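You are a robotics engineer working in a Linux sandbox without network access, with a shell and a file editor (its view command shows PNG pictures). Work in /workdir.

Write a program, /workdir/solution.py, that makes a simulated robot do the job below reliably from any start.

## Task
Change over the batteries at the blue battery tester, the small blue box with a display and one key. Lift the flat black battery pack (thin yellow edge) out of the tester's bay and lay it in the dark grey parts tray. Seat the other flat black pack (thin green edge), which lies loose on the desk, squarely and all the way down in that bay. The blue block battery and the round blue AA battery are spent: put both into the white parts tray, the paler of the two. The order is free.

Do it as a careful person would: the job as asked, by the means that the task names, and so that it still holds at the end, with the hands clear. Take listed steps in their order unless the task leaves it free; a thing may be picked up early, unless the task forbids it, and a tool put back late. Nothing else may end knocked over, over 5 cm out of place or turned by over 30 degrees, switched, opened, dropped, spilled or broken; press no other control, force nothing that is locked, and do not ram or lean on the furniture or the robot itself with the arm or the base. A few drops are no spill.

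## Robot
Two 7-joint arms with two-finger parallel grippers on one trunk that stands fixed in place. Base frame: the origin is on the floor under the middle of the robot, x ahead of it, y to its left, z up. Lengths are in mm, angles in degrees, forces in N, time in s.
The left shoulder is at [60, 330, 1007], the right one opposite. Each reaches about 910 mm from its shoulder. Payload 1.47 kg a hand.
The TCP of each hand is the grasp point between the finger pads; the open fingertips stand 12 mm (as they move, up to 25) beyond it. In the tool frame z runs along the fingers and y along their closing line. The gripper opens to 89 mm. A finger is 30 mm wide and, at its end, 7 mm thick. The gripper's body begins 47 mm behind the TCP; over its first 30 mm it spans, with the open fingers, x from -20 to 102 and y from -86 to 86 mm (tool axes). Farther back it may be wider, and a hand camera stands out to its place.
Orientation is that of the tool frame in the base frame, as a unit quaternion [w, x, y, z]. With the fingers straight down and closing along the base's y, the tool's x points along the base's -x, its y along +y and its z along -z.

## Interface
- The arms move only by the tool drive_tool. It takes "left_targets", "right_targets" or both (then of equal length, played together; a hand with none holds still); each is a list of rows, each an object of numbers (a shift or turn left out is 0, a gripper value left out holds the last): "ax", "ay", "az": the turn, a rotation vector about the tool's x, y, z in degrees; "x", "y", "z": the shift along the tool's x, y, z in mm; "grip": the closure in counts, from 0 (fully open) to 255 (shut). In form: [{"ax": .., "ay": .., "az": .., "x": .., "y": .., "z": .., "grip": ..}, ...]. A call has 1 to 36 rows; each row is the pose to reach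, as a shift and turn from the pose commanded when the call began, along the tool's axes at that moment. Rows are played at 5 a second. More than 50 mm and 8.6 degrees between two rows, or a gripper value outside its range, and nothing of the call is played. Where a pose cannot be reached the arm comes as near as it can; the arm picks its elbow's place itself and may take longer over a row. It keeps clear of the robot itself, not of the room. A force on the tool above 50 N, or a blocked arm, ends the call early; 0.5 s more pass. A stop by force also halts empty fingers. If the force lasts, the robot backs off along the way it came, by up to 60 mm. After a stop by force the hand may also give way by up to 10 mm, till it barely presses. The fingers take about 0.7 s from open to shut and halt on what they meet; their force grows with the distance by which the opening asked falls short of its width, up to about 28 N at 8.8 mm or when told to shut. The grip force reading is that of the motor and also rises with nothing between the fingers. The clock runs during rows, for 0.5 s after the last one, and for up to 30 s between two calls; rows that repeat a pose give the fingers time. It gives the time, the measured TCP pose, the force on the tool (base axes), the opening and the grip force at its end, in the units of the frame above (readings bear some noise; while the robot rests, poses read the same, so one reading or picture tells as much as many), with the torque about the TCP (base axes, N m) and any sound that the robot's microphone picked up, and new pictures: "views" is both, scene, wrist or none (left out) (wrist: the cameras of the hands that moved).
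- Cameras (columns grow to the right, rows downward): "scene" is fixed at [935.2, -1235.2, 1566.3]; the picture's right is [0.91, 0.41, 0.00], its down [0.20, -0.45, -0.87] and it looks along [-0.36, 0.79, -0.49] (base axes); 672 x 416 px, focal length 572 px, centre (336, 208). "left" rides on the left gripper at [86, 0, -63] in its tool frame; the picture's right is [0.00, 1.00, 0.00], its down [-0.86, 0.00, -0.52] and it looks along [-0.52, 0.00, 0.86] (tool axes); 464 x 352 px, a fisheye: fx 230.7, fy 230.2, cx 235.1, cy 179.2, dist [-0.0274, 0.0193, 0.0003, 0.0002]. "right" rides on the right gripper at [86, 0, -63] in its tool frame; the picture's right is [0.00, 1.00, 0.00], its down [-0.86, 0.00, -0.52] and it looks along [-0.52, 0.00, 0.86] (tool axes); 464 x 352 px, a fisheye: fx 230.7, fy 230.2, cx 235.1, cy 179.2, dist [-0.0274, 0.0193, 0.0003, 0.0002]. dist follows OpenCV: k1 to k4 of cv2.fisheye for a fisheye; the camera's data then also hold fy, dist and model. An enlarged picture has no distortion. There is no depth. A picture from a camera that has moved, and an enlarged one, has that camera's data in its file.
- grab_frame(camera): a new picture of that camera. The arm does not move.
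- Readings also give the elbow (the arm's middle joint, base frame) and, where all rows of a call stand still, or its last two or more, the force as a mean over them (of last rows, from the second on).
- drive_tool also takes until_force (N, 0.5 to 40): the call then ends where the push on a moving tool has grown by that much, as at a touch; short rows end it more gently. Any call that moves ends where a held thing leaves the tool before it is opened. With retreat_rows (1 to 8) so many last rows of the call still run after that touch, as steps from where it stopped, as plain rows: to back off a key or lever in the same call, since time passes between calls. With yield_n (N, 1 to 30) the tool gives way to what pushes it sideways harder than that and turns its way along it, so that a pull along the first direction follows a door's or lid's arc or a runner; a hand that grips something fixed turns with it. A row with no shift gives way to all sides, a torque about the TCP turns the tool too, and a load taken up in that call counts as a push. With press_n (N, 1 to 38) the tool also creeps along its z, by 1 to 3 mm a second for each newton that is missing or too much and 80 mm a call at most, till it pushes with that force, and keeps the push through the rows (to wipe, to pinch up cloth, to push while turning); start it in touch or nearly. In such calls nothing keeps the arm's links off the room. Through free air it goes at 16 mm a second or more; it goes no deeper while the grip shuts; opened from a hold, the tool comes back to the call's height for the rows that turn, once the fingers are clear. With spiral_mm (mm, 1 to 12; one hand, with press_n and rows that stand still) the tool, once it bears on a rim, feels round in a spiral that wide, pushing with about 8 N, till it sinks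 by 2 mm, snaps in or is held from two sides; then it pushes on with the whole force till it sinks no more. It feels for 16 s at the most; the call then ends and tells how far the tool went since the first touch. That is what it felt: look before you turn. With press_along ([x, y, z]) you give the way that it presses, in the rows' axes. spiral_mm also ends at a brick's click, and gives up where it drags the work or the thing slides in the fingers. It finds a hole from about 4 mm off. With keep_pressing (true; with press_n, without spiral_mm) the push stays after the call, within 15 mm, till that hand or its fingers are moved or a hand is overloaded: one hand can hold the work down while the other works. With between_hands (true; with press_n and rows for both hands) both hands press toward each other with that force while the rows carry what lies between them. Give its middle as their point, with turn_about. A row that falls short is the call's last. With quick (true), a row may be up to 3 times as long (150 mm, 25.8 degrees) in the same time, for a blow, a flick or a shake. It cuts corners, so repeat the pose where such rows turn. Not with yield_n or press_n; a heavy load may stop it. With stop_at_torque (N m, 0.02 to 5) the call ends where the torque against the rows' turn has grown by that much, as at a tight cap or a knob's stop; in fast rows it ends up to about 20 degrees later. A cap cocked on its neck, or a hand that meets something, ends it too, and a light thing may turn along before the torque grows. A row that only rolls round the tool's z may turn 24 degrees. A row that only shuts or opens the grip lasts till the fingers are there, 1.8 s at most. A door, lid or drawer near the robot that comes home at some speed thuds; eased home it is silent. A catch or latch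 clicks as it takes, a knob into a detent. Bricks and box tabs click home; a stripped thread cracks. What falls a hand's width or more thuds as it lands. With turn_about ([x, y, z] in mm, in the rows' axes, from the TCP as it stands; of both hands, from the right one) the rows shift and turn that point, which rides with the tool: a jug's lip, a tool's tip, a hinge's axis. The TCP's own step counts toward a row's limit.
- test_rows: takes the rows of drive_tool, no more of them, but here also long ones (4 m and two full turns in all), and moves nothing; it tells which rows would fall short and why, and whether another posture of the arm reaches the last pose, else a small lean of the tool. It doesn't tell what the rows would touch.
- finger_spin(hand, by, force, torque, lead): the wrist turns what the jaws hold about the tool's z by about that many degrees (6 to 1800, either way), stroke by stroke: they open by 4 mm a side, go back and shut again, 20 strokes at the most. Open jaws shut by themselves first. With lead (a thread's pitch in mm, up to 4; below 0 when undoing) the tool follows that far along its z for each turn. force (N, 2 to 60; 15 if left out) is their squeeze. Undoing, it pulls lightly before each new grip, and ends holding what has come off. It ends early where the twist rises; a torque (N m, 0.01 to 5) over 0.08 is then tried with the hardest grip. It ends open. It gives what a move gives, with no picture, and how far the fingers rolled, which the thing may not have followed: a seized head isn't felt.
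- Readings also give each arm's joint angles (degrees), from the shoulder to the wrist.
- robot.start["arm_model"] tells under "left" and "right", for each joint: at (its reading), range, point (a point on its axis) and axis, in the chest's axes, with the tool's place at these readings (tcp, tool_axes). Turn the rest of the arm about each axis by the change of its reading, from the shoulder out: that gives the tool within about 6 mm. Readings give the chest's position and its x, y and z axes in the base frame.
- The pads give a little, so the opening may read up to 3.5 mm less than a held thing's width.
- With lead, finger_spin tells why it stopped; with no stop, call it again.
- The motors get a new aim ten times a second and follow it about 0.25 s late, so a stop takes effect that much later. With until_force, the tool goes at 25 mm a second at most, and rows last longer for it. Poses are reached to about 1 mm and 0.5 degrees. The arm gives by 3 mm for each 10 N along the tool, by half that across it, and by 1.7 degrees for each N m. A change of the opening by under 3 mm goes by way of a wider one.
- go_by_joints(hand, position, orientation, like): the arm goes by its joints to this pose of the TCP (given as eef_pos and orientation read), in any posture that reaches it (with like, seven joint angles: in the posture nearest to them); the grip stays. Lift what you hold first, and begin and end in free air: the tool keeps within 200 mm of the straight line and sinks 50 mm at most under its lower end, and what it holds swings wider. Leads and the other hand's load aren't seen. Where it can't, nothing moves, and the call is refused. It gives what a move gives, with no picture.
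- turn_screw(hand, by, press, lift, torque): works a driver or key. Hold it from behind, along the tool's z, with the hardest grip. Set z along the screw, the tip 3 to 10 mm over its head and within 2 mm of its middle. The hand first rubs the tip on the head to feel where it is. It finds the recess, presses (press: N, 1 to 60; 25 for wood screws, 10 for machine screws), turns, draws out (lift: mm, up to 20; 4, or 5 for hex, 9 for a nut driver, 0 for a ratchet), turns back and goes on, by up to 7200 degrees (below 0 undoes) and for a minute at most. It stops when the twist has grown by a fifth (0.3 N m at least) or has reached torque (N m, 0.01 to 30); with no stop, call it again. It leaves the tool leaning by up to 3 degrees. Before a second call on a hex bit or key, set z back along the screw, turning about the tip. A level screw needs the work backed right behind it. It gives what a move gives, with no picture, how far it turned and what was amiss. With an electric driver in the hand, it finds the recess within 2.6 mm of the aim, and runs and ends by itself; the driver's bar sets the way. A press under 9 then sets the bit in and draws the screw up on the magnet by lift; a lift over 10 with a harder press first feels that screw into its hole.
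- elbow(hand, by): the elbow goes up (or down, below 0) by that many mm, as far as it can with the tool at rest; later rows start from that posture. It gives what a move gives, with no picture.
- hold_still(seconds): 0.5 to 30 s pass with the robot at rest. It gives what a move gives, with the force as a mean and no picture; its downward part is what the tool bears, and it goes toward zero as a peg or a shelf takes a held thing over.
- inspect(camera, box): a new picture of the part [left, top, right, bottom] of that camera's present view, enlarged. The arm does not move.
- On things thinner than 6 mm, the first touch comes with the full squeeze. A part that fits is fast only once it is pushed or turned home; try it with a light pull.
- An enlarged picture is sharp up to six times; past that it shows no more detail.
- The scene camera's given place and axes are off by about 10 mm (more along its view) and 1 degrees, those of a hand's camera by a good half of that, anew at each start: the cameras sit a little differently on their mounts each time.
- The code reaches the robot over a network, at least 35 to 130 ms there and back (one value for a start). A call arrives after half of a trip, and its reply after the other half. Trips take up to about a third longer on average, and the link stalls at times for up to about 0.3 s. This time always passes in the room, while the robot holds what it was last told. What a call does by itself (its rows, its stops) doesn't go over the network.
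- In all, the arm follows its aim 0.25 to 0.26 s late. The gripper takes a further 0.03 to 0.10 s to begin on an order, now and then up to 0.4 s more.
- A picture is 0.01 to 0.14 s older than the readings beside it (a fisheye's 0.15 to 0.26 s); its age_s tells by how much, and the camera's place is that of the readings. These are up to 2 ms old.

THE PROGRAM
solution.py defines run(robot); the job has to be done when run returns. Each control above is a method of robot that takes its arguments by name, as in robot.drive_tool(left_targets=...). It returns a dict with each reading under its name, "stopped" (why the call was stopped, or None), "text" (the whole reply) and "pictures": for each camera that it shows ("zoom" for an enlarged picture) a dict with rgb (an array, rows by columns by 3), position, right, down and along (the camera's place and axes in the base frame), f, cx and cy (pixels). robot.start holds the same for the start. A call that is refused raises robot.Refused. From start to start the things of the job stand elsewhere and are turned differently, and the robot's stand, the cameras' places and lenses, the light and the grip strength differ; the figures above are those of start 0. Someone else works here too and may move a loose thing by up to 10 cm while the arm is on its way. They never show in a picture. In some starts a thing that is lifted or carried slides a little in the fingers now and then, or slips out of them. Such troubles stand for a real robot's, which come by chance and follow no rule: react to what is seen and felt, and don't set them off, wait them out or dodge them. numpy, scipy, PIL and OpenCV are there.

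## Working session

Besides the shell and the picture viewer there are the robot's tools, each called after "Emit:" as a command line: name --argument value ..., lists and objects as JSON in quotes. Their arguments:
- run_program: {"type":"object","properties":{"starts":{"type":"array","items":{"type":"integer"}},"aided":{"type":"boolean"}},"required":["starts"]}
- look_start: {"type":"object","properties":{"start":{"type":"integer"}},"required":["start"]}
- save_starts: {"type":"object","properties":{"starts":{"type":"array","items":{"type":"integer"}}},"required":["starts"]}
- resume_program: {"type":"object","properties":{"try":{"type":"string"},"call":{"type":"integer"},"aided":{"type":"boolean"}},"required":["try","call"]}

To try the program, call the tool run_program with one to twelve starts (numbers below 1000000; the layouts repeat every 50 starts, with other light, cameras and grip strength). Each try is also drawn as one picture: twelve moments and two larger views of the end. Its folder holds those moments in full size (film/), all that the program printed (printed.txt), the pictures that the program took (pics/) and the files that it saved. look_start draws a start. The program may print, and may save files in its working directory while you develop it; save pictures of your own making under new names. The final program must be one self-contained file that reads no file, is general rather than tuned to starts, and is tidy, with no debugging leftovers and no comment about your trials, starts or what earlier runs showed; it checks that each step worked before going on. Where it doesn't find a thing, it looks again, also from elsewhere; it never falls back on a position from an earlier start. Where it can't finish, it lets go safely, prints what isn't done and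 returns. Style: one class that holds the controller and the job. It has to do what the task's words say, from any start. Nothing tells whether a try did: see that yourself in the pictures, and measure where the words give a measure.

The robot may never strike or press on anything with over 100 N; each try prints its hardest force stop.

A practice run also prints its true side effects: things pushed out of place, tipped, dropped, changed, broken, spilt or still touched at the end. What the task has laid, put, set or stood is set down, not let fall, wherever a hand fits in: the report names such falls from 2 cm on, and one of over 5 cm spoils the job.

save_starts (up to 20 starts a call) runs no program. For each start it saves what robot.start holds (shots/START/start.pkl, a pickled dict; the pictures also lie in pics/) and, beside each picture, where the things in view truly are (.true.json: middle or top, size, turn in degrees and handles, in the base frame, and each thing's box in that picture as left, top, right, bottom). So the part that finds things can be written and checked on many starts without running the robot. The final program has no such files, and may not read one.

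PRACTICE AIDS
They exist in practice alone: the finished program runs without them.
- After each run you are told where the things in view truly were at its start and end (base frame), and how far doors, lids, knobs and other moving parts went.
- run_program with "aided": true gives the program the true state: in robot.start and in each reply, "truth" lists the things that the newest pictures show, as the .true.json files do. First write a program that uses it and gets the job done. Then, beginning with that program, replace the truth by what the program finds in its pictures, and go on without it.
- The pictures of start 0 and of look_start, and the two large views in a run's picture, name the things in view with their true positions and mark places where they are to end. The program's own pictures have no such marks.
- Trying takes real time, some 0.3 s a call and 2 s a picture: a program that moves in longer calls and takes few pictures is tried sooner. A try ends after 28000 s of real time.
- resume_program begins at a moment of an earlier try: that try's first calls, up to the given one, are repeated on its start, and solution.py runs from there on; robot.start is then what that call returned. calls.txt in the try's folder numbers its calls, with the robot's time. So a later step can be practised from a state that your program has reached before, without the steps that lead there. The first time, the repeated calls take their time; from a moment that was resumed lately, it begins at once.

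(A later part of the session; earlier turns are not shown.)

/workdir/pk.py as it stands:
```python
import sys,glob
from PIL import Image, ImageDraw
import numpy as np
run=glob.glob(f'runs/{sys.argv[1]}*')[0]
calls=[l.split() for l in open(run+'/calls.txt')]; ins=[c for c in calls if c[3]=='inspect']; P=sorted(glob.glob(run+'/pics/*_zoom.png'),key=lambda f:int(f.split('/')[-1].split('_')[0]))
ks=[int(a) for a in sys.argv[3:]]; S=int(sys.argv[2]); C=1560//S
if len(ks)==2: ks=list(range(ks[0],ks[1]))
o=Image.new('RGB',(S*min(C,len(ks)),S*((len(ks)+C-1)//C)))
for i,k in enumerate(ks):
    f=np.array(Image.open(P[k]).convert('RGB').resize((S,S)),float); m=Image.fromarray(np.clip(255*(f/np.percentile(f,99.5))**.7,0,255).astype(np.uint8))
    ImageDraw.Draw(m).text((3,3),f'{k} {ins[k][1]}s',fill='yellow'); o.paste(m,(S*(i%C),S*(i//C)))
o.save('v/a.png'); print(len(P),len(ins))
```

View /workdir/v/b.png

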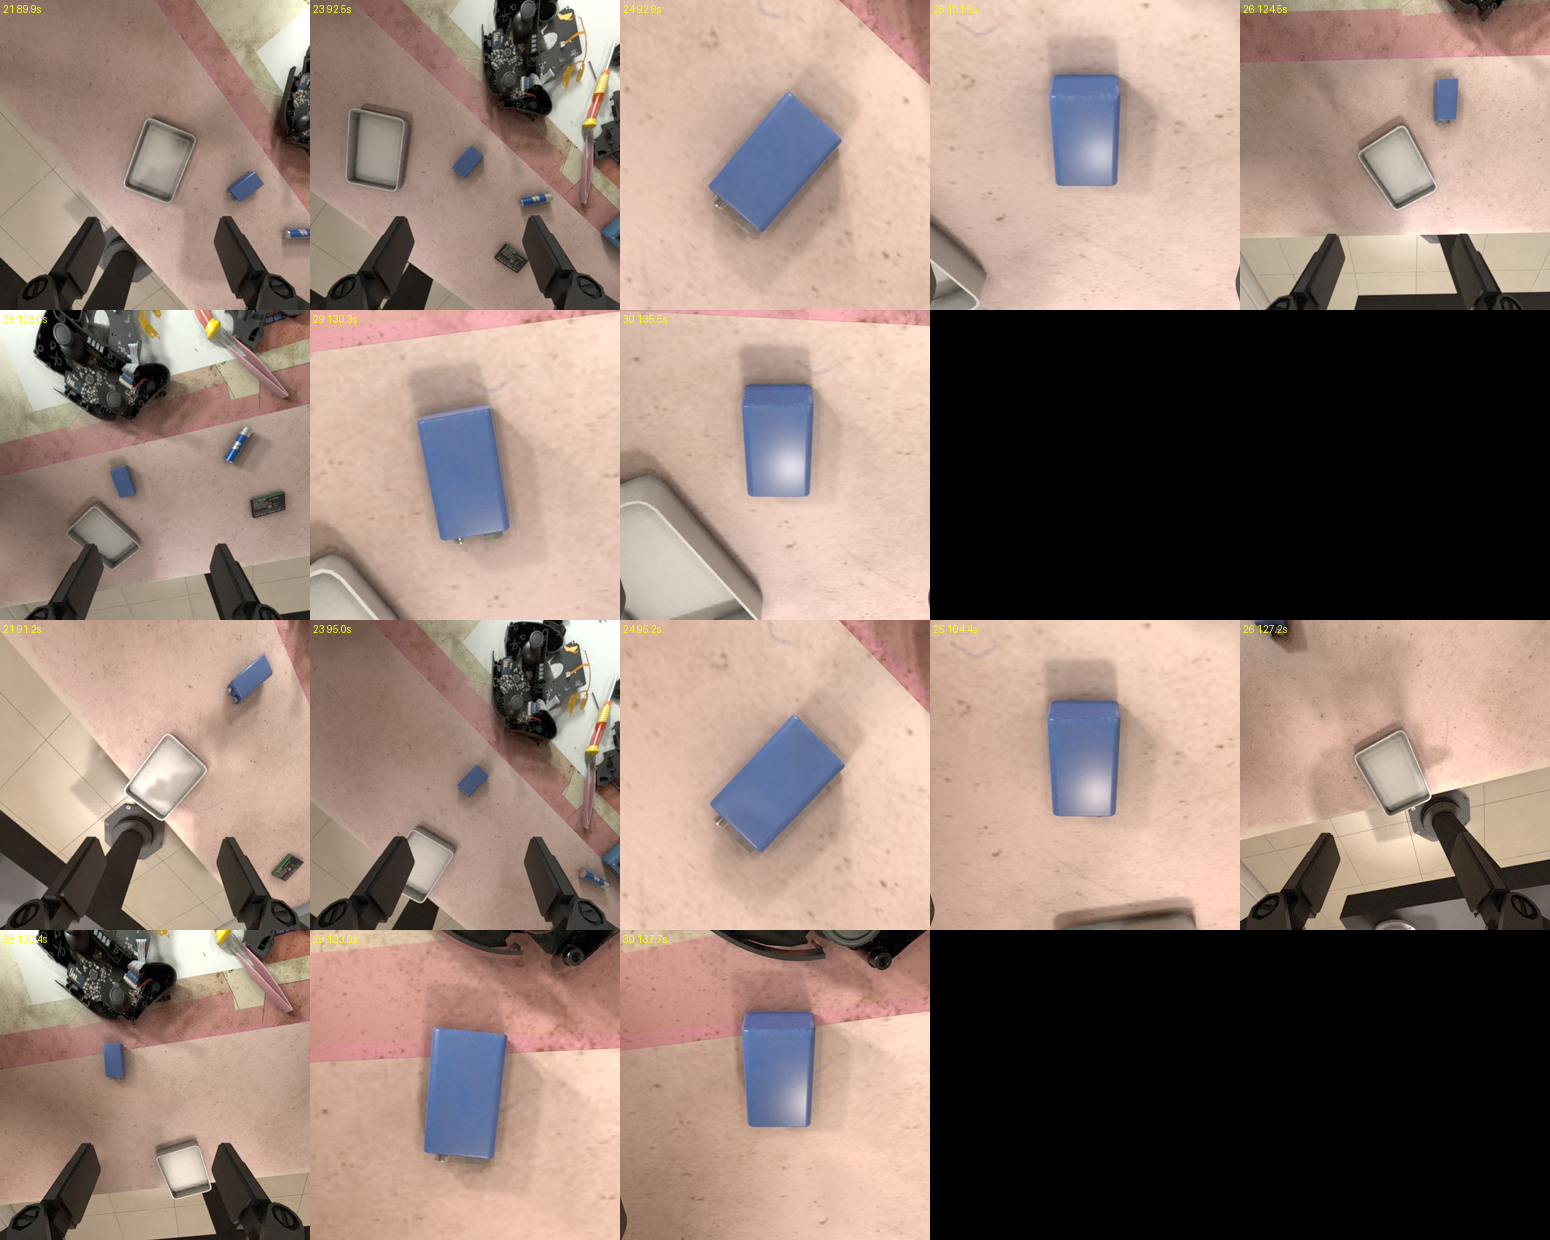

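Emit:
run_program --starts '[716,717,724,726,730,738,741,745,746,748]'

```text
start 716: the program ran to its end; ended at 327 s after 242 calls; force stops 0; side effects: none; picture: runs/043_start716/film.png
truly, at the start (base frame, mm): yellow-edged battery pack middle [782.0, -100.0, 767.0], turned -90.0 degrees; grey parts tray top [595.0, -261.0, 751.0], turned -130.0 degrees; green-edged battery pack middle [666.0, -69.0, 753.0], turned -148.0 degrees; battery tester bay top [782.0, -100.0, 764.0], turned -90.0 degrees; block battery middle [666.0, 200.0, 759.0], turned -90.0 degrees; white parts tray top [511.0, 46.0, 751.0], turned 140.0 degrees; aa battery middle [654.0, 68.0, 757.0], turned -162.0 degrees; parts tray middle [595.0, -261.0, 758.0], turned -130.0 degrees; parts tray middle [511.0, 46.0, 758.0], turned 140.0 degrees; test key middle [745.0, -124.0, 768.0], slid to -0.0 (shut 0.0, open 2.0)
truly, at the end (base frame, mm): yellow-edged battery pack middle [596.0, -262.0, 755.0], turned 50.0 degrees; grey parts tray top [595.0, -261.0, 751.0], turned -130.0 degrees; green-edged battery pack middle [783.0, -100.0, 767.0], turned -90.0 degrees; battery tester bay top [782.0, -100.0, 764.0], turned -90.0 degrees; block battery middle [523.0, 31.0, 760.0], turned -40.0 degrees; white parts tray top [511.0, 46.0, 751.0], turned 140.0 degrees; aa battery middle [491.0, 64.0, 759.0], turned -131.0 degrees; parts tray middle [595.0, -261.0, 758.0], turned -130.0 degrees
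truly, parts that move: test key slides from 0 (shut) to 2 (open) mm: -0 at the start, -0 to -0 on the way, -0 at the end; tweezer leg turns from 0 (shut) to 4 (open) degrees: -0 at the start, -0 to -0 on the way, -0 at the end; swivel cap turns from 0 (shut) to 360 (open) degrees: -0 at the start, -0 to -0 on the way, -0 at the end; thumb stick turns from 0 (shut) to 20 (open) degrees: 0 at the start, 0 to 0 on the way, 0 at the end; thumb stick turns from 0 (shut) to 20 (open) degrees: 0 at the start, 0 to 0 on the way, 0 at the end; ribbon cable turns from 0 (shut) to 50 (open) degrees: 0.1 at the start, 0.1 to 0.1 on the way, 0.1 at the end; ribbon loop turns from 0 (shut) to 50 (open) degrees: -0 at the start, -0 to -0 on the way, -0 at the end; flex contact pad turns from 0 (shut) to 50 (open) degrees: 2.1 at the start, 2.1 to 2.1 on the way, 2.1 at the end
Done: all four batteries are seen in their places.

start 717: the program ran to its end; ended at 478 s after 337 calls; force stops 0; side effects: none; picture: runs/043_start717/film.png
truly, at the start (base frame, mm): yellow-edged battery pack middle [732.0, -150.0, 767.0], turned -90.0 degrees; grey parts tray top [524.0, -163.0, 751.0], turned -9.0 degrees; green-edged battery pack middle [433.0, 17.0, 753.0], turned 117.0 degrees; battery tester bay top [732.0, -150.0, 764.0], turned -90.0 degrees; block battery middle [616.0, 150.0, 759.0], turned -90.0 degrees; white parts tray top [563.0, 315.0, 751.0], turned 32.0 degrees; aa battery middle [628.0, -39.0, 757.0], turned 69.0 degrees; parts tray middle [524.0, -163.0, 758.0], turned -9.0 degrees; parts tray middle [563.0, 315.0, 758.0], turned 32.0 degrees; test key middle [695.0, -174.0, 768.0], slid to -0.0 (shut 0.0, open 2.0); thumb stick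 middle [726.0, 176.0, 781.0], turned to 0.0 degrees (shut 0.0, open 20.0); battery tester middle [720.0, -150.0, 759.0], turned -90.0 degrees; red circuit board middle [715.0, -370.0, 753.0], turned -90.0 degrees
truly, at the end (base frame, mm): yellow-edged battery pack middle [532.0, -160.0, 755.0], turned -2.0 degrees; grey parts tray top [524.0, -163.0, 751.0], turned -9.0 degrees; green-edged battery pack middle [733.0, -151.0, 767.0], turned -90.0 degrees; battery tester bay top [733.0, -151.0, 764.0], turned -90.0 degrees; block battery middle [580.0, 326.0, 760.0], turned -148.0 degrees; white parts tray top [563.0, 315.0, 751.0], turned 32.0 degrees; aa battery middle [548.0, 305.0, 759.0], turned 122.0 degrees; parts tray middle [563.0, 315.0, 758.0], turned 32.0 degrees; antistatic brush middle [698.0, -474.0, 758.0], turned -82.0 degrees; cordless soldering iron middle [728.0, 617.0, 762.0], turned -90.0 degrees
truly, parts that move: test key slides from 0 (shut) to 2 (open) mm: -0 at the start, -0 to -0 on the way, -0 at the end; thumb stick turns from 0 (shut) to 20 (open) degrees: 0 at the start, 0 to 0 on the way, 0 at the end; tweezer leg turns from 0 (shut) to 4 (open) degrees: -0 at the start, -0 to -0 on the way, -0 at the end; swivel cap turns from 0 (shut) to 360 (open) degrees: -0 at the start, -0 to -0 on the way, -0 at the end; flex contact pad turns from 0 (shut) to 50 (open) degrees: 2.1 at the start, 2.1 to 2.1 on the way, 2.1 at the end; thumb stick turns from 0 (shut) to 20 (open) degrees: 0 at the start, 0 to 0 on the way, 0 at the end; ribbon cable turns from 0 (shut) to 50 (open) degrees: 0.1 at the start, 0.1 to 0.1 on the way, 0.1 at the end; ribbon loop turns from 0 (shut) to 50 (open) degrees: -0 at the start, -0 to -0 on the way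, -0 at the end
yellow pack: stopped in row 13 (right hand): the held thing left the tool; the commanded pose is now the measured one
green pack: stopped in row 12 (right hand): the held thing left the tool; the commanded pose is now the measured one
Done: all four batteries are seen in their places.

start 724: the program ran to its end; ended at 373 s after 265 calls; force stops 0; side effects: none; picture: runs/043_start724/film.png
truly, at the start (base frame, mm): yellow-edged battery pack middle [832.0, -100.0, 767.0], turned -90.0 degrees; grey parts tray top [692.0, -385.0, 751.0], turned -137.0 degrees; green-edged battery pack middle [613.0, -112.0, 753.0], turned 4.0 degrees; battery tester bay top [832.0, -100.0, 764.0], turned -90.0 degrees; block battery middle [716.0, 200.0, 759.0], turned -90.0 degrees; white parts tray top [711.0, 350.0, 751.0], turned -10.0 degrees; aa battery middle [720.0, -12.0, 757.0], turned -54.0 degrees; parts tray middle [711.0, 350.0, 758.0], turned -10.0 degrees; parts tray middle [692.0, -385.0, 758.0], turned -137.0 degrees
truly, at the end (base frame, mm): yellow-edged battery pack middle [692.0, -386.0, 755.0], turned -149.0 degrees; grey parts tray top [692.0, -385.0, 751.0], turned -137.0 degrees; green-edged battery pack middle [830.0, -102.0, 767.0], turned -90.0 degrees; battery tester bay top [831.0, -101.0, 764.0], turned -90.0 degrees; block battery middle [729.0, 344.0, 760.0], turned -10.0 degrees; white parts tray top [711.0, 350.0, 751.0], turned -10.0 degrees; aa battery middle [685.0, 355.0, 759.0], turned 80.0 degrees; parts tray middle [692.0, -385.0, 758.0], turned -137.0 degrees
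truly, parts that move: test key slides from 0 (shut) to 2 (open) mm: -0 at the start, -0 to -0 on the way, -0 at the end; tweezer leg turns from 0 (shut) to 4 (open) degrees: -0 at the start, -0 to -0 on the way, -0 at the end; swivel cap turns from 0 (shut) to 360 (open) degrees: -0 at the start, -0 to -0 on the way, -0 at the end; thumb stick turns from 0 (shut) to 20 (open) degrees: 0 at the start, 0 to 0 on the way, 0 at the end; top pedestal drawer slides from 0 (shut) to 455 (open) mm: 0 at the start, 0 to 0 on the way, 0 at the end; thumb stick turns from 0 (shut) to 20 (open) degrees: 0 at the start, 0 to 0 on the way, 0 at the end; flex contact pad turns from 0 (shut) to 50 (open) degrees: 2.1 at the start, 2.1 to 2.1 on the way, 2.1 at the end; thumb stick turns from 0 (shut) to 20 (open) degrees: 0 at the start, 0 to 0 on the way, 0 at the end
Done: all four batteries are seen in their places.

start 726: the program ran to its end; ended at 318 s after 238 calls; force stops 0; side effects: none; picture: runs/043_start726/film.png
truly, at the start (base frame, mm): yellow-edged battery pack middle [782.0, -100.0, 767.0], turned -90.0 degrees; grey parts tray top [568.0, -322.0, 751.0], turned 56.0 degrees; green-edged battery pack middle [534.0, -104.0, 753.0], turned 156.0 degrees; battery tester bay top [782.0, -100.0, 764.0], turned -90.0 degrees; block battery middle [666.0, 200.0, 759.0], turned -90.0 degrees; white parts tray top [545.0, 137.0, 751.0], turned 34.0 degrees; aa battery middle [661.0, 81.0, 757.0], turned -32.0 degrees; parts tray middle [545.0, 137.0, 758.0], turned 34.0 degrees; parts tray middle [568.0, -322.0, 758.0], turned 56.0 degrees; test key middle [745.0, -124.0, 768.0], slid to -0.0 (shut 0.0, open 2.0); thumb stick middle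 [776.0, 226.0, 781.0], turned to 0.0 degrees (shut 0.0, open 20.0); red circuit board middle [765.0, -320.0, 753.0], turned -90.0 degrees; battery tester middle [770.0, -100.0, 759.0], turned -90.0 degrees; ribbon cable middle [804.0, 204.0, 773.0], turned to 0.1 degrees (shut 0.0, open 50.0); ribbon loop middle [821.0, 194.0, 776.0], turned to -0.0 degrees (shut 0.0, open 50.0); pair of tweezers middle [782.0, 51.0, 755.0], turned -134.0 degrees
truly, at the end (base frame, mm): yellow-edged battery pack middle [566.0, -322.0, 755.0], turned 56.0 degrees; grey parts tray top [568.0, -322.0, 751.0], turned 56.0 degrees; green-edged battery pack middle [782.0, -99.0, 767.0], turned -90.0 degrees; battery tester bay top [782.0, -99.0, 764.0], turned -90.0 degrees; block battery middle [560.0, 151.0, 760.0], turned -146.0 degrees; white parts tray top [545.0, 137.0, 751.0], turned 34.0 degrees; aa battery middle [521.0, 121.0, 759.0], turned -56.0 degrees; parts tray middle [568.0, -322.0, 758.0], turned 56.0 degrees
truly, parts that move: test key slides from 0 (shut) to 2 (open) mm: -0 at the start, -0 to -0 on the way, -0 at the end; thumb stick turns from 0 (shut) to 20 (open) degrees: 0 at the start, 0 to 0 on the way, 0 at the end; ribbon cable turns from 0 (shut) to 50 (open) degrees: 0.1 at the start, 0.1 to 0.1 on the way, 0.1 at the end; ribbon loop turns from 0 (shut) to 50 (open) degrees: -0 at the start, -0 to -0 on the way, -0 at the end; tweezer leg turns from 0 (shut) to 4 (open) degrees: -0 at the start, -0 to -0 on the way, -0 at the end; swivel cap turns from 0 (shut) to 360 (open) degrees: -0 at the start, -0 to -0 on the way, -0 at the end; flex contact pad turns from 0 (shut) to 50 (open) degrees: 2.1 at the start, 2.1 to 2.1 on the way, 2.1 at the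 end; thumb stick turns from 0 (shut) to 20 (open) degrees: 0 at the start, 0 to 0 on the way, 0 at the end
Done: all four batteries are seen in their places.

start 730: the program ran to its end; ended at 339 s after 243 calls; force stops 0; side effects: none; picture: runs/043_start730/film.png
truly, at the start (base frame, mm): yellow-edged battery pack middle [782.0, -150.0, 767.0], turned -90.0 degrees; grey parts tray top [547.0, -434.0, 751.0], turned 64.0 degrees; green-edged battery pack middle [671.0, -364.0, 753.0], turned 7.0 degrees; battery tester bay top [782.0, -150.0, 764.0], turned -90.0 degrees; block battery middle [666.0, 150.0, 759.0], turned -90.0 degrees; white parts tray top [564.0, 3.0, 751.0], turned -73.0 degrees; aa battery middle [664.0, -64.0, 757.0], turned -29.0 degrees; parts tray middle [547.0, -434.0, 758.0], turned 64.0 degrees; parts tray middle [564.0, 3.0, 758.0], turned -73.0 degrees; test key middle [745.0, -174.0, 768.0], slid to -0.0 (shut 0.0, open 2.0); red circuit board middle [765.0, -370.0, 753.0], turned -90.0 degrees
truly, at the end (base frame, mm): yellow-edged battery pack middle [544.0, -434.0, 755.0], turned 53.0 degrees; grey parts tray top [547.0, -434.0, 751.0], turned 64.0 degrees; green-edged battery pack middle [782.0, -151.0, 767.0], turned -90.0 degrees; battery tester bay top [782.0, -151.0, 764.0], turned -90.0 degrees; block battery middle [557.0, 18.0, 760.0], turned -73.0 degrees; white parts tray top [564.0, 3.0, 751.0], turned -73.0 degrees; aa battery middle [572.0, -25.0, 759.0], turned 17.0 degrees; parts tray middle [547.0, -434.0, 758.0], turned 64.0 degrees; antistatic brush middle [748.0, -474.0, 758.0], turned -82.0 degrees
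truly, parts that move: test key slides from 0 (shut) to 2 (open) mm: -0 at the start, -0 to -0 on the way, -0 at the end; tweezer leg turns from 0 (shut) to 4 (open) degrees: -0 at the start, -0 to -0 on the way, -0 at the end; swivel cap turns from 0 (shut) to 360 (open) degrees: -0 at the start, -0 to -0 on the way, -0 at the end; thumb stick turns from 0 (shut) to 20 (open) degrees: 0 at the start, 0 to 0 on the way, 0 at the end; thumb stick turns from 0 (shut) to 20 (open) degrees: 0 at the start, 0 to 0 on the way, 0 at the end; thumb stick turns from 0 (shut) to 20 (open) degrees: 0 at the start, 0 to 0 on the way, 0 at the end; flex contact pad turns from 0 (shut) to 50 (open) degrees: 2.1 at the start, 2.1 to 2.1 on the way, 2.1 at the end; ribbon cable turns from 0 (shut) to 50 (open) degrees: 0.1 at the start, 0.1 to 0.1 on the way, 0.1 at the end
Done: all four batteries are seen in their places.

start 738: the program ran to its end; ended at 489 s after 345 calls; force stops 0; side effects: none; picture: runs/043_start738/film.png
truly, at the start (base frame, mm): yellow-edged battery pack middle [832.0, -50.0, 767.0], turned -90.0 degrees; grey parts tray top [665.0, -329.0, 751.0], turned 89.0 degrees; green-edged battery pack middle [725.0, 37.0, 753.0], turned 112.0 degrees; battery tester bay top [832.0, -50.0, 764.0], turned -90.0 degrees; block battery middle [716.0, 250.0, 759.0], turned -90.0 degrees; white parts tray top [604.0, 410.0, 751.0], turned 39.0 degrees; aa battery middle [729.0, 126.0, 757.0], turned -132.0 degrees; parts tray middle [604.0, 410.0, 758.0], turned 39.0 degrees; thumb stick middle [826.0, 276.0, 781.0], turned to 0.0 degrees (shut 0.0, open 20.0); ribbon cable middle [854.0, 254.0, 773.0], turned to 0.1 degrees (shut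 0.0, open 50.0); opened gamepad middle [866.0, 282.0, 764.0], turned -90.0 degrees; thumb stick middle [887.0, 308.0, 784.0], turned to 0.0 degrees (shut 0.0, open 20.0); flex contact pad middle [896.0, 221.0, 775.0], turned to 2.1 degrees (shut 0.0, open 50.0); key board middle [906.0, 257.0, 768.0], turned -90.0 degrees; pair of tweezers middle [832.0, 101.0, 755.0], turned -134.0 degrees; tweezer leg middle [828.0, 88.0, 755.0], turned to -0.0 degrees (shut 0.0, open 4.0)
truly, at the end (base frame, mm): yellow-edged battery pack middle [666.0, -327.0, 755.0], turned -90.0 degrees; grey parts tray top [665.0, -329.0, 751.0], turned 89.0 degrees; green-edged battery pack middle [832.0, -51.0, 767.0], turned -90.0 degrees; battery tester bay top [832.0, -51.0, 764.0], turned -90.0 degrees; block battery middle [618.0, 424.0, 760.0], turned -141.0 degrees; white parts tray top [604.0, 410.0, 751.0], turned 39.0 degrees; aa battery middle [584.0, 392.0, 759.0], turned 129.0 degrees; parts tray middle [604.0, 410.0, 758.0], turned 39.0 degrees; parts tray middle [665.0, -329.0, 758.0], turned 89.0 degrees
truly, parts that move: thumb stick turns from 0 (shut) to 20 (open) degrees: 0 at the start, 0 to 0 on the way, 0 at the end; ribbon cable turns from 0 (shut) to 50 (open) degrees: 0.1 at the start, 0.1 to 0.1 on the way, 0.1 at the end; thumb stick turns from 0 (shut) to 20 (open) degrees: 0 at the start, 0 to 0 on the way, 0 at the end; flex contact pad turns from 0 (shut) to 50 (open) degrees: 2.1 at the start, 2.1 to 2.1 on the way, 2.1 at the end; tweezer leg turns from 0 (shut) to 4 (open) degrees: -0 at the start, -0 to -0 on the way, -0 at the end; test key slides from 0 (shut) to 2 (open) mm: -0 at the start, -0 to -0 on the way, -0 at the end; swivel cap turns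 from 0 (shut) to 360 (open) degrees: -0 at the start, -0 to -0 on the way, -0 at the end; top pedestal drawer slides from 0 (shut) to 455 (open) mm: 0 at the start, 0 to 0 on the way, 0 at the end
yellow pack: stopped in row 13 (right hand): the held thing left the tool; the commanded pose is now the measured one
green pack: stopped in row 7 (left hand): the held thing left the tool; the commanded pose is now the measured one
Done: all four batteries are seen in their places.

start 741: the program ran to its end; ended at 387 s after 267 calls; force stops 0; side effects: none; picture: runs/043_start741/film.png
truly, at the start (base frame, mm): yellow-edged battery pack middle [732.0, -150.0, 767.0], turned -90.0 degrees; grey parts tray top [548.0, -164.0, 751.0], turned -8.0 degrees; green-edged battery pack middle [450.0, -258.0, 753.0], turned 117.0 degrees; battery tester bay top [732.0, -150.0, 764.0], turned -90.0 degrees; block battery middle [616.0, 150.0, 759.0], turned -90.0 degrees; white parts tray top [458.0, 12.0, 751.0], turned -179.0 degrees; aa battery middle [635.0, -43.0, 757.0], turned -17.0 degrees; parts tray middle [458.0, 12.0, 758.0], turned -179.0 degrees; thumb stick middle [726.0, 176.0, 781.0], turned to 0.0 degrees (shut 0.0, open 20.0); parts tray middle [548.0, -164.0, 758.0], turned -8.0 degrees; pair of tweezers middle [732.0, 1.0, 755.0], turned -134.0 degrees; tweezer leg middle [728.0, -12.0, 755.0], turned to -0.0 degrees (shut 0.0, open 4.0); opened gamepad middle [766.0, 182.0, 764.0], turned -90.0 degrees; swivel cap middle [779.0, 49.0, 758.0], turned to -0.0 degrees (shut 0.0, open 360.0); flex contact pad middle [796.0, 121.0, 775.0], turned to 2.1 degrees (shut 0.0, open 50.0); thumb stick middle [787.0, 208.0, 784.0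], turned to 0.0 degrees (shut 0.0, open 20.0)
truly, at the end (base frame, mm): yellow-edged battery pack middle [548.0, -162.0, 755.0], turned -8.0 degrees; grey parts tray top [548.0, -164.0, 751.0], turned -8.0 degrees; green-edged battery pack middle [733.0, -151.0, 767.0], turned -90.0 degrees; battery tester bay top [732.0, -150.0, 764.0], turned -90.0 degrees; block battery middle [477.0, 14.0, 760.0], turned -179.0 degrees; white parts tray top [458.0, 12.0, 751.0], turned -179.0 degrees; aa battery middle [437.0, 12.0, 759.0], turned 91.0 degrees; antistatic brush middle [698.0, -474.0, 758.0], turned -82.0 degrees; cordless soldering iron middle [728.0, 617.0, 762.0], turned -90.0 degrees
truly, parts that move: thumb stick turns from 0 (shut) to 20 (open) degrees: 0 at the start, 0 to 0 on the way, 0 at the end; tweezer leg turns from 0 (shut) to 4 (open) degrees: -0 at the start, -0 to -0 on the way, -0 at the end; swivel cap turns from 0 (shut) to 360 (open) degrees: -0 at the start, -0 to -0 on the way, -0 at the end; flex contact pad turns from 0 (shut) to 50 (open) degrees: 2.1 at the start, 2.1 to 2.1 on the way, 2.1 at the end; thumb stick turns from 0 (shut) to 20 (open) degrees: 0 at the start, 0 to 0 on the way, 0 at the end; test key slides from 0 (shut) to 2 (open) mm: -0 at the start, -0 to -0 on the way, -0 at the end; ribbon cable turns from 0 (shut) to 50 (open) degrees: 0.1 at the start, 0.1 to 0.1 on the way, 0.1 at the end; ribbon loop turns from 0 (shut) to 50 (open) degrees: -0 at the start, -0 to -0 on the way, -0 at the end
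Done: all four batteries are seen in their places.

start 745: the program ran to its end; ended at 427 s after 294 calls; force stops 0; side effects: none; picture: runs/043_start745/film.png
truly, at the start (base frame, mm): yellow-edged battery pack middle [782.0, -100.0, 767.0], turned -90.0 degrees; grey parts tray top [505.0, -384.0, 751.0], turned -35.0 degrees; green-edged battery pack middle [542.0, -190.0, 753.0], turned -101.0 degrees; battery tester bay top [782.0, -100.0, 764.0], turned -90.0 degrees; block battery middle [666.0, 200.0, 759.0], turned -90.0 degrees; white parts tray top [580.0, 332.0, 751.0], turned 29.0 degrees; aa battery middle [706.0, -32.0, 757.0], turned -178.0 degrees; parts tray middle [505.0, -384.0, 758.0], turned -35.0 degrees; parts tray middle [580.0, 332.0, 758.0], turned 29.0 degrees; thumb stick middle [776.0, 226.0, 781.0], turned to 0.0 degrees (shut 0.0, open 20.0); pair of tweezers middle [782.0, 51.0, 755.0], turned -134.0 degrees; test key middle [745.0, -124.0, 768.0], slid to -0.0 (shut 0.0, open 2.0); tweezer leg middle [778.0, 38.0, 755.0], turned to -0.0 degrees (shut 0.0, open 4.0); ribbon cable middle [804.0, 204.0, 773.0], turned to 0.1 degrees (shut 0.0, open 50.0); ribbon loop middle [821.0, 194.0, 776.0], turned to -0.0 degrees (shut 0.0, open 50.0)
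truly, at the end (base frame, mm): yellow-edged battery pack middle [504.0, -385.0, 755.0], turned 144.0 degrees; grey parts tray top [505.0, -384.0, 751.0], turned -35.0 degrees; green-edged battery pack middle [783.0, -104.0, 767.0], turned -90.0 degrees; battery tester bay top [784.0, -103.0, 764.0], turned -90.0 degrees; block battery middle [596.0, 343.0, 760.0], turned -151.0 degrees; white parts tray top [580.0, 332.0, 751.0], turned 29.0 degrees; aa battery middle [564.0, 324.0, 759.0], turned -61.0 degrees; parts tray middle [505.0, -384.0, 758.0], turned -35.0 degrees; parts tray middle [580.0, 332.0, 758.0], turned 29.0 degrees
truly, parts that move: thumb stick turns from 0 (shut) to 20 (open) degrees: 0 at the start, 0 to 0 on the way, 0 at the end; test key slides from 0 (shut) to 2 (open) mm: -0 at the start, -0 to -0 on the way, -0 at the end; tweezer leg turns from 0 (shut) to 4 (open) degrees: -0 at the start, -0 to -0 on the way, -0 at the end; ribbon cable turns from 0 (shut) to 50 (open) degrees: 0.1 at the start, 0.1 to 0.1 on the way, 0.1 at the end; ribbon loop turns from 0 (shut) to 50 (open) degrees: -0 at the start, -0 to -0 on the way, -0 at the end; swivel cap turns from 0 (shut) to 360 (open) degrees: -0 at the start, -0 to -0 on the way, -0 at the end; flex contact pad turns from 0 (shut) to 50 (open) degrees: 2.1 at the start, 2.1 to 2.1 on the way, 2.1 at the end; thumb stick turns from 0 (shut) to 20 (open) degrees: 0 at the start, 0 to 0 on the way, 0 at the end
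yellow pack: stopped in row 3 (right hand): the held thing left the tool; the commanded pose is now the measured one
Done: all four batteries are seen in their places.

start 746: the program ran to its end; ended at 514 s after 346 calls; force stops 0; side effects: none; picture: runs/043_start746/film.png
truly, at the start (base frame, mm): yellow-edged battery pack middle [832.0, -50.0, 767.0], turned -90.0 degrees; grey parts tray top [679.0, -400.0, 751.0], turned -134.0 degrees; green-edged battery pack middle [664.0, -240.0, 753.0], turned -62.0 degrees; battery tester bay top [832.0, -50.0, 764.0], turned -90.0 degrees; block battery middle [716.0, 250.0, 759.0], turned -90.0 degrees; white parts tray top [646.0, 361.0, 751.0], turned -47.0 degrees; aa battery middle [749.0, 139.0, 757.0], turned 86.0 degrees; parts tray middle [646.0, 361.0, 758.0], turned -47.0 degrees; parts tray middle [679.0, -400.0, 758.0], turned -134.0 degrees
truly, at the end (base frame, mm): yellow-edged battery pack middle [680.0, -402.0, 755.0], turned -156.0 degrees; grey parts tray top [679.0, -400.0, 751.0], turned -134.0 degrees; green-edged battery pack middle [832.0, -51.0, 767.0], turned -91.0 degrees; battery tester bay top [833.0, -51.0, 764.0], turned -91.0 degrees; block battery middle [658.0, 345.0, 760.0], turned -46.0 degrees; white parts tray top [646.0, 361.0, 751.0], turned -47.0 degrees; aa battery middle [627.0, 382.0, 759.0], turned -137.0 degrees; parts tray middle [646.0, 361.0, 758.0], turned -47.0 degrees; parts tray middle [679.0, -400.0, 758.0], turned -134.0 degrees
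truly, parts that move: test key slides from 0 (shut) to 2 (open) mm: -0 at the start, -0 to -0 on the way, -0 at the end; tweezer leg turns from 0 (shut) to 4 (open) degrees: -0 at the start, -0 to -0 on the way, -0 at the end; swivel cap turns from 0 (shut) to 360 (open) degrees: -0 at the start, -0 to -0 on the way, -0 at the end; top pedestal drawer slides from 0 (shut) to 455 (open) mm: 0 at the start, 0 to 0 on the way, 0 at the end; thumb stick turns from 0 (shut) to 20 (open) degrees: 0 at the start, 0 to 0 on the way, 0 at the end; ribbon loop turns from 0 (shut) to 50 (open) degrees: -0 at the start, -0 to -0 on the way, -0 at the end; flex contact pad turns from 0 (shut) to 50 (open) degrees: 2.1 at the start, 2.1 to 2.1 on the way, 2.1 at the end; thumb stick turns from 0 (shut) to 20 (open) degrees: 0 at the start, 0 to 0 on the way, 0 at the end
green pack: stopped in row 13 (right hand): the held thing left the tool; the commanded pose is now the measured one
green pack: stopped in row 7 (right hand): the held thing left the tool; the commanded pose is now the measured one
Done: all four batteries are seen in their places.

start 748: the program ran to its end; ended at 464 s after 322 calls; force stops 0; side effects: none; picture: runs/043_start748/film.png
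truly, at the start (base frame, mm): yellow-edged battery pack middle [832.0, -150.0, 767.0], turned -90.0 degrees; grey parts tray top [639.0, -90.0, 751.0], turned -79.0 degrees; green-edged battery pack middle [554.0, -364.0, 753.0], turned -138.0 degrees; battery tester bay top [832.0, -150.0, 764.0], turned -90.0 degrees; block battery middle [716.0, 150.0, 759.0], turned -90.0 degrees; white parts tray top [569.0, 39.0, 751.0], turned -162.0 degrees; aa battery middle [732.0, -84.0, 757.0], turned 133.0 degrees; parts tray middle [569.0, 39.0, 758.0], turned -162.0 degrees; parts tray middle [639.0, -90.0, 758.0], turned -79.0 degrees
truly, at the end (base frame, mm): yellow-edged battery pack middle [642.0, -87.0, 755.0], turned -66.0 degrees; grey parts tray top [639.0, -90.0, 751.0], turned -79.0 degrees; green-edged battery pack middle [832.0, -149.0, 767.0], turned -90.0 degrees; battery tester bay top [832.0, -149.0, 764.0], turned -90.0 degrees; block battery middle [587.0, 46.0, 760.0], turned -163.0 degrees; white parts tray top [569.0, 39.0, 751.0], turned -162.0 degrees; aa battery middle [551.0, 34.0, 759.0], turned -73.0 degrees
truly, parts that move: test key slides from 0 (shut) to 2 (open) mm: -0 at the start, -0 to -0 on the way, -0 at the end; tweezer leg turns from 0 (shut) to 4 (open) degrees: -0 at the start, -0 to -0 on the way, -0 at the end; thumb stick turns from 0 (shut) to 20 (open) degrees: 0 at the start, 0 to 0 on the way, 0 at the end; swivel cap turns from 0 (shut) to 360 (open) degrees: -0 at the start, -0 to -0 on the way, -0 at the end; thumb stick turns from 0 (shut) to 20 (open) degrees: 0 at the start, 0 to 0 on the way, 0 at the end; thumb stick turns from 0 (shut) to 20 (open) degrees: 0 at the start, 0 to 0 on the way, 0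 at the end; ribbon cable turns from 0 (shut) to 50 (open) degrees: 0.1 at the start, 0.1 to 0.1 on the way, 0.1 at the end; ribbon loop turns from 0 (shut) to 50 (open) degrees: -0 at the start, -0 to -0 on the way, -0 at the end
block battery: something is in the way below it
Done: all four batteries are seen in their places.
```

```bash
cd /workdir && python3 pk.py 043_start748 310 21 36; cp v/a.png v/s748.png; sed -n 66,135p runs/043_start748/calls.txt | awk '{printf "%s:%s:%s ", $1,$2,$4}'; echo; grep -n inspect runs/043_start745/calls.txt | awk '{printf "%s:%s ", NR-1, $2}'
```

```text
97 97
66:86.6:hold_still 67:86.7:inspect 68:86.8:inspect 69:89.3:go_by_joints 70:90.5:hold_still 71:90.6:inspect 72:90.7:inspect 73:93.8:go_by_joints 74:95.9:go_by_joints 75:97.0:drive_tool 76:98.3:hold_still 77:98.4:inspect 78:100.2:drive_tool 79:105.5:drive_tool 80:109.7:drive_tool 81:110.7:drive_tool 82:112.5:drive_tool 83:114.6:drive_tool 84:117.6:drive_tool 85:118.9:hold_still 86:118.9:inspect 87:124.7:drive_tool 88:126.5:drive_tool 89:129.4:drive_tool 90:134.8:drive_tool 91:136.0:drive_tool 92:137.8:drive_tool 93:139.2:drive_tool 94:139.9:drive_tool 95:141.4:drive_tool 96:143.3:go_by_joints 97:144.6:hold_still 98:144.7:inspect 99:144.8:inspect 100:146.8:go_by_joints 101:148.1:hold_still 102:148.1:inspect 103:148.2:inspect 104:150.8:go_by_joints 105:152.0:drive_tool 106:153.3:hold_still 107:153.3:inspect 108:154.3:drive_tool 109:159.7:drive_tool 110:163.7:drive_tool 111:164.7:drive_tool 112:166.4:drive_tool 113:168.6:drive_tool 114:171.6:drive_tool 115:172.9:hold_still 116:173.0:inspect 117:178.4:drive_tool 118:181.1:drive_tool 119:182.8:drive_tool 120:184.2:drive_tool 121:185.0:drive_tool 122:186.4:drive_tool 123:188.0:go_by_joints 124:189.4:hold_still 125:189.5:inspect 126:189.6:inspect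 127:190.6:go_by_joints 128:191.8:hold_still 129:191.9:inspect 130:192.1:inspect 131:192.9:go_by_joints 132:194.2:hold_still 133:194.3:inspect 134:194.4:inspect 135:196.1:go_by_joints 
0:8.5 1:10.9 2:15.4 3:20.1 4:25.2 5:29.6 6:32.3 7:36.2 8:41.3 9:43.8 10:48.3 11:52.6 12:56.6 13:60.9 14:63.6 15:67.3 16:70.7 17:75.2 18:82.4 19:86.4 20:86.6 21:89.6 22:89.7 23:92.9 24:93.1 25:100.6 26:121.2 27:137.3 28:137.4 29:139.8 30:139.9 31:142.2 32:142.4 33:146.2 34:146.5 35:151.6 36:173.5 37:192.2 38:192.4 39:194.8 40:195.1 41:199.5 42:199.7 43:202.4 44:202.6 45:210.3 46:239.1 47:239.2 48:242.7 49:245.2 50:252.1 51:273.4 52:290.8 53:290.9 54:291.1 55:291.4 56:295.5 57:295.6 58:302.7 59:303.0 60:306.5 61:310.7 62:345.4 63:345.6 64:348.2 65:348.4 66:357.9 67:378.1 68:380.8 69:383.4 70:386.1 71:390.2 72:406.4 73:406.5 74:406.8 75:407.1 76:410.9 77:411.0 78:411.4 79:411.7 80:411.8 81:412.0 82:412.3 83:412.6 84:419.9 85:420.1 86:420.3 87:420.5 88:423.3 89:423.5 90:423.7 91:423.9 
```

View /workdir/v/s748.png

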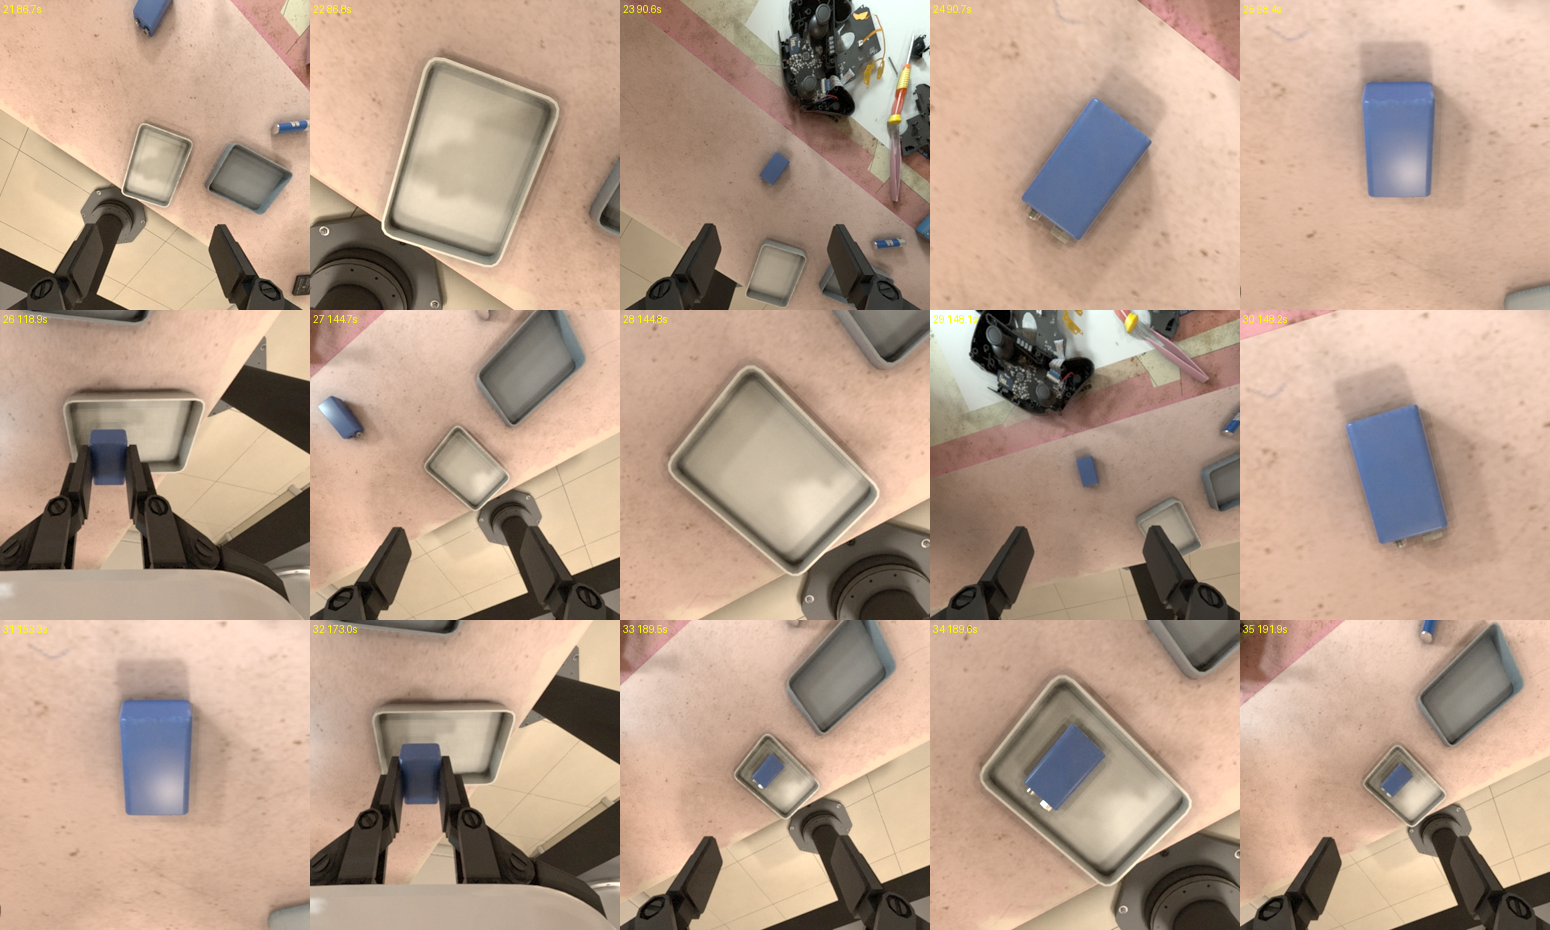

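View /workdir/runs/043_start745/film.png

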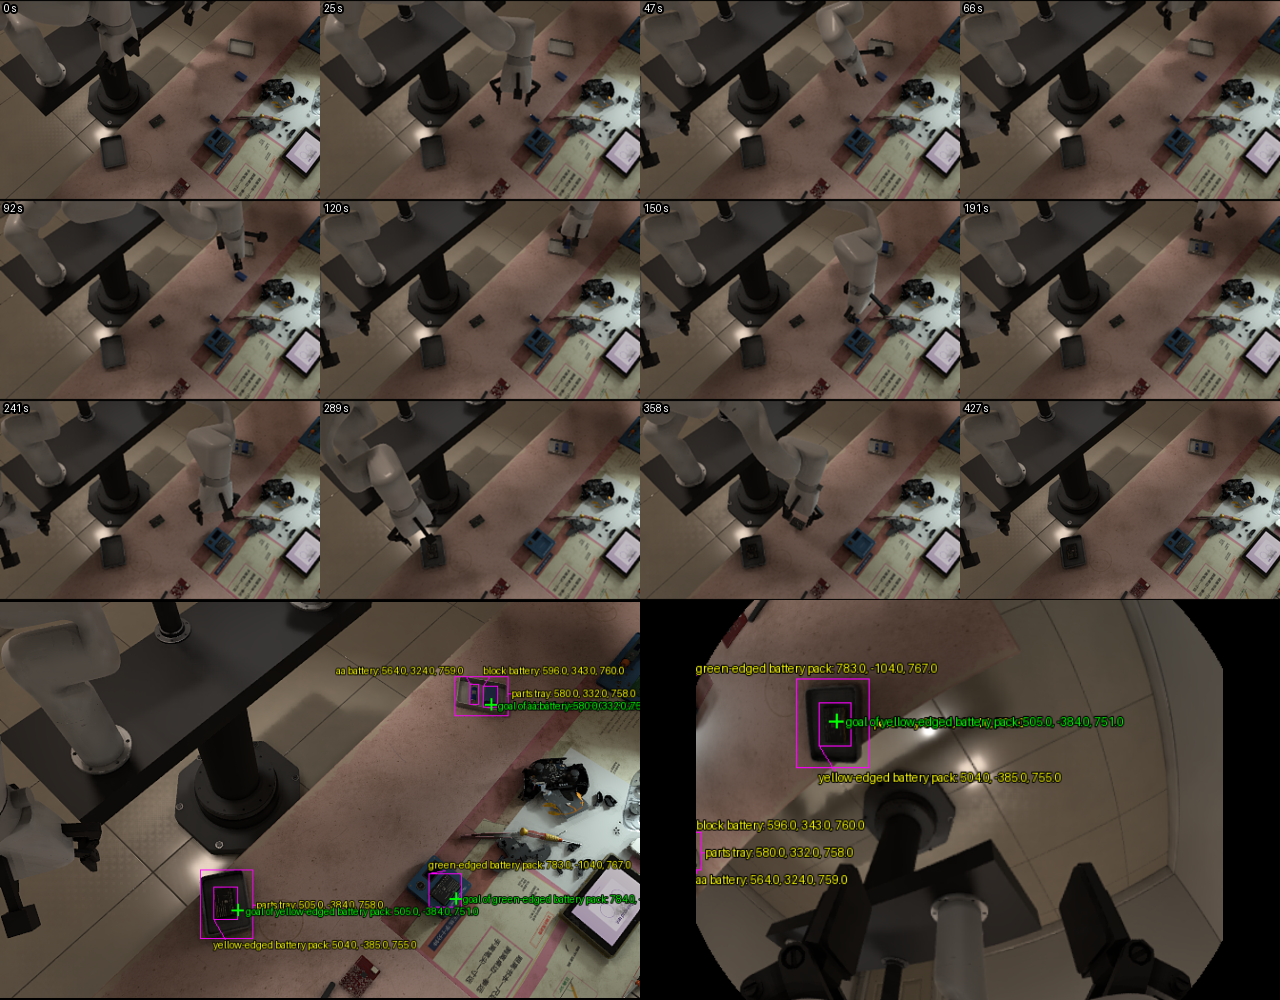

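```bash
cd /workdir && cmp solution.py final_042.py && cmp solution.py runs/043_start748/solution.py && cmp solution.py runs/042_start700/solution.py && echo "same file as tried"; grep -nE "open\(|pickle|truth|\.json|imwrite|\.save\(|TODO|debug" solution.py || echo "no file access or leftovers"; grep -c "^class " solution.py; grep -hv "^Done" runs/04[23]_start7*/printed.txt | cut -c1-90; grep -l "^Done" runs/04[23]_start7*/printed.txt | wc -l
```

```text
same file as tried
no file access or leftovers
1
block battery: stopped in row 10 (left hand): the held thing left the tool; the commanded 
AA battery: the AA battery is not seen where it was
block battery: the fingers have missed it
block battery: the fingers have missed it
yellow pack: it is not between the fingers
green pack: stopped in row 7 (right hand): the held thing left the tool; the commanded pos
yellow pack: stopped in row 13 (right hand): the held thing left the tool; the commanded p
green pack: stopped in row 12 (right hand): the held thing left the tool; the commanded po
yellow pack: stopped in row 13 (right hand): the held thing left the tool; the commanded p
green pack: stopped in row 7 (left hand): the held thing left the tool; the commanded pose
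yellow pack: stopped in row 3 (right hand): the held thing left the tool; the commanded po
green pack: stopped in row 13 (right hand): the held thing left the tool; the commanded po
green pack: stopped in row 7 (right hand): the held thing left the tool; the commanded pos
block battery: something is in the way below it
20
```

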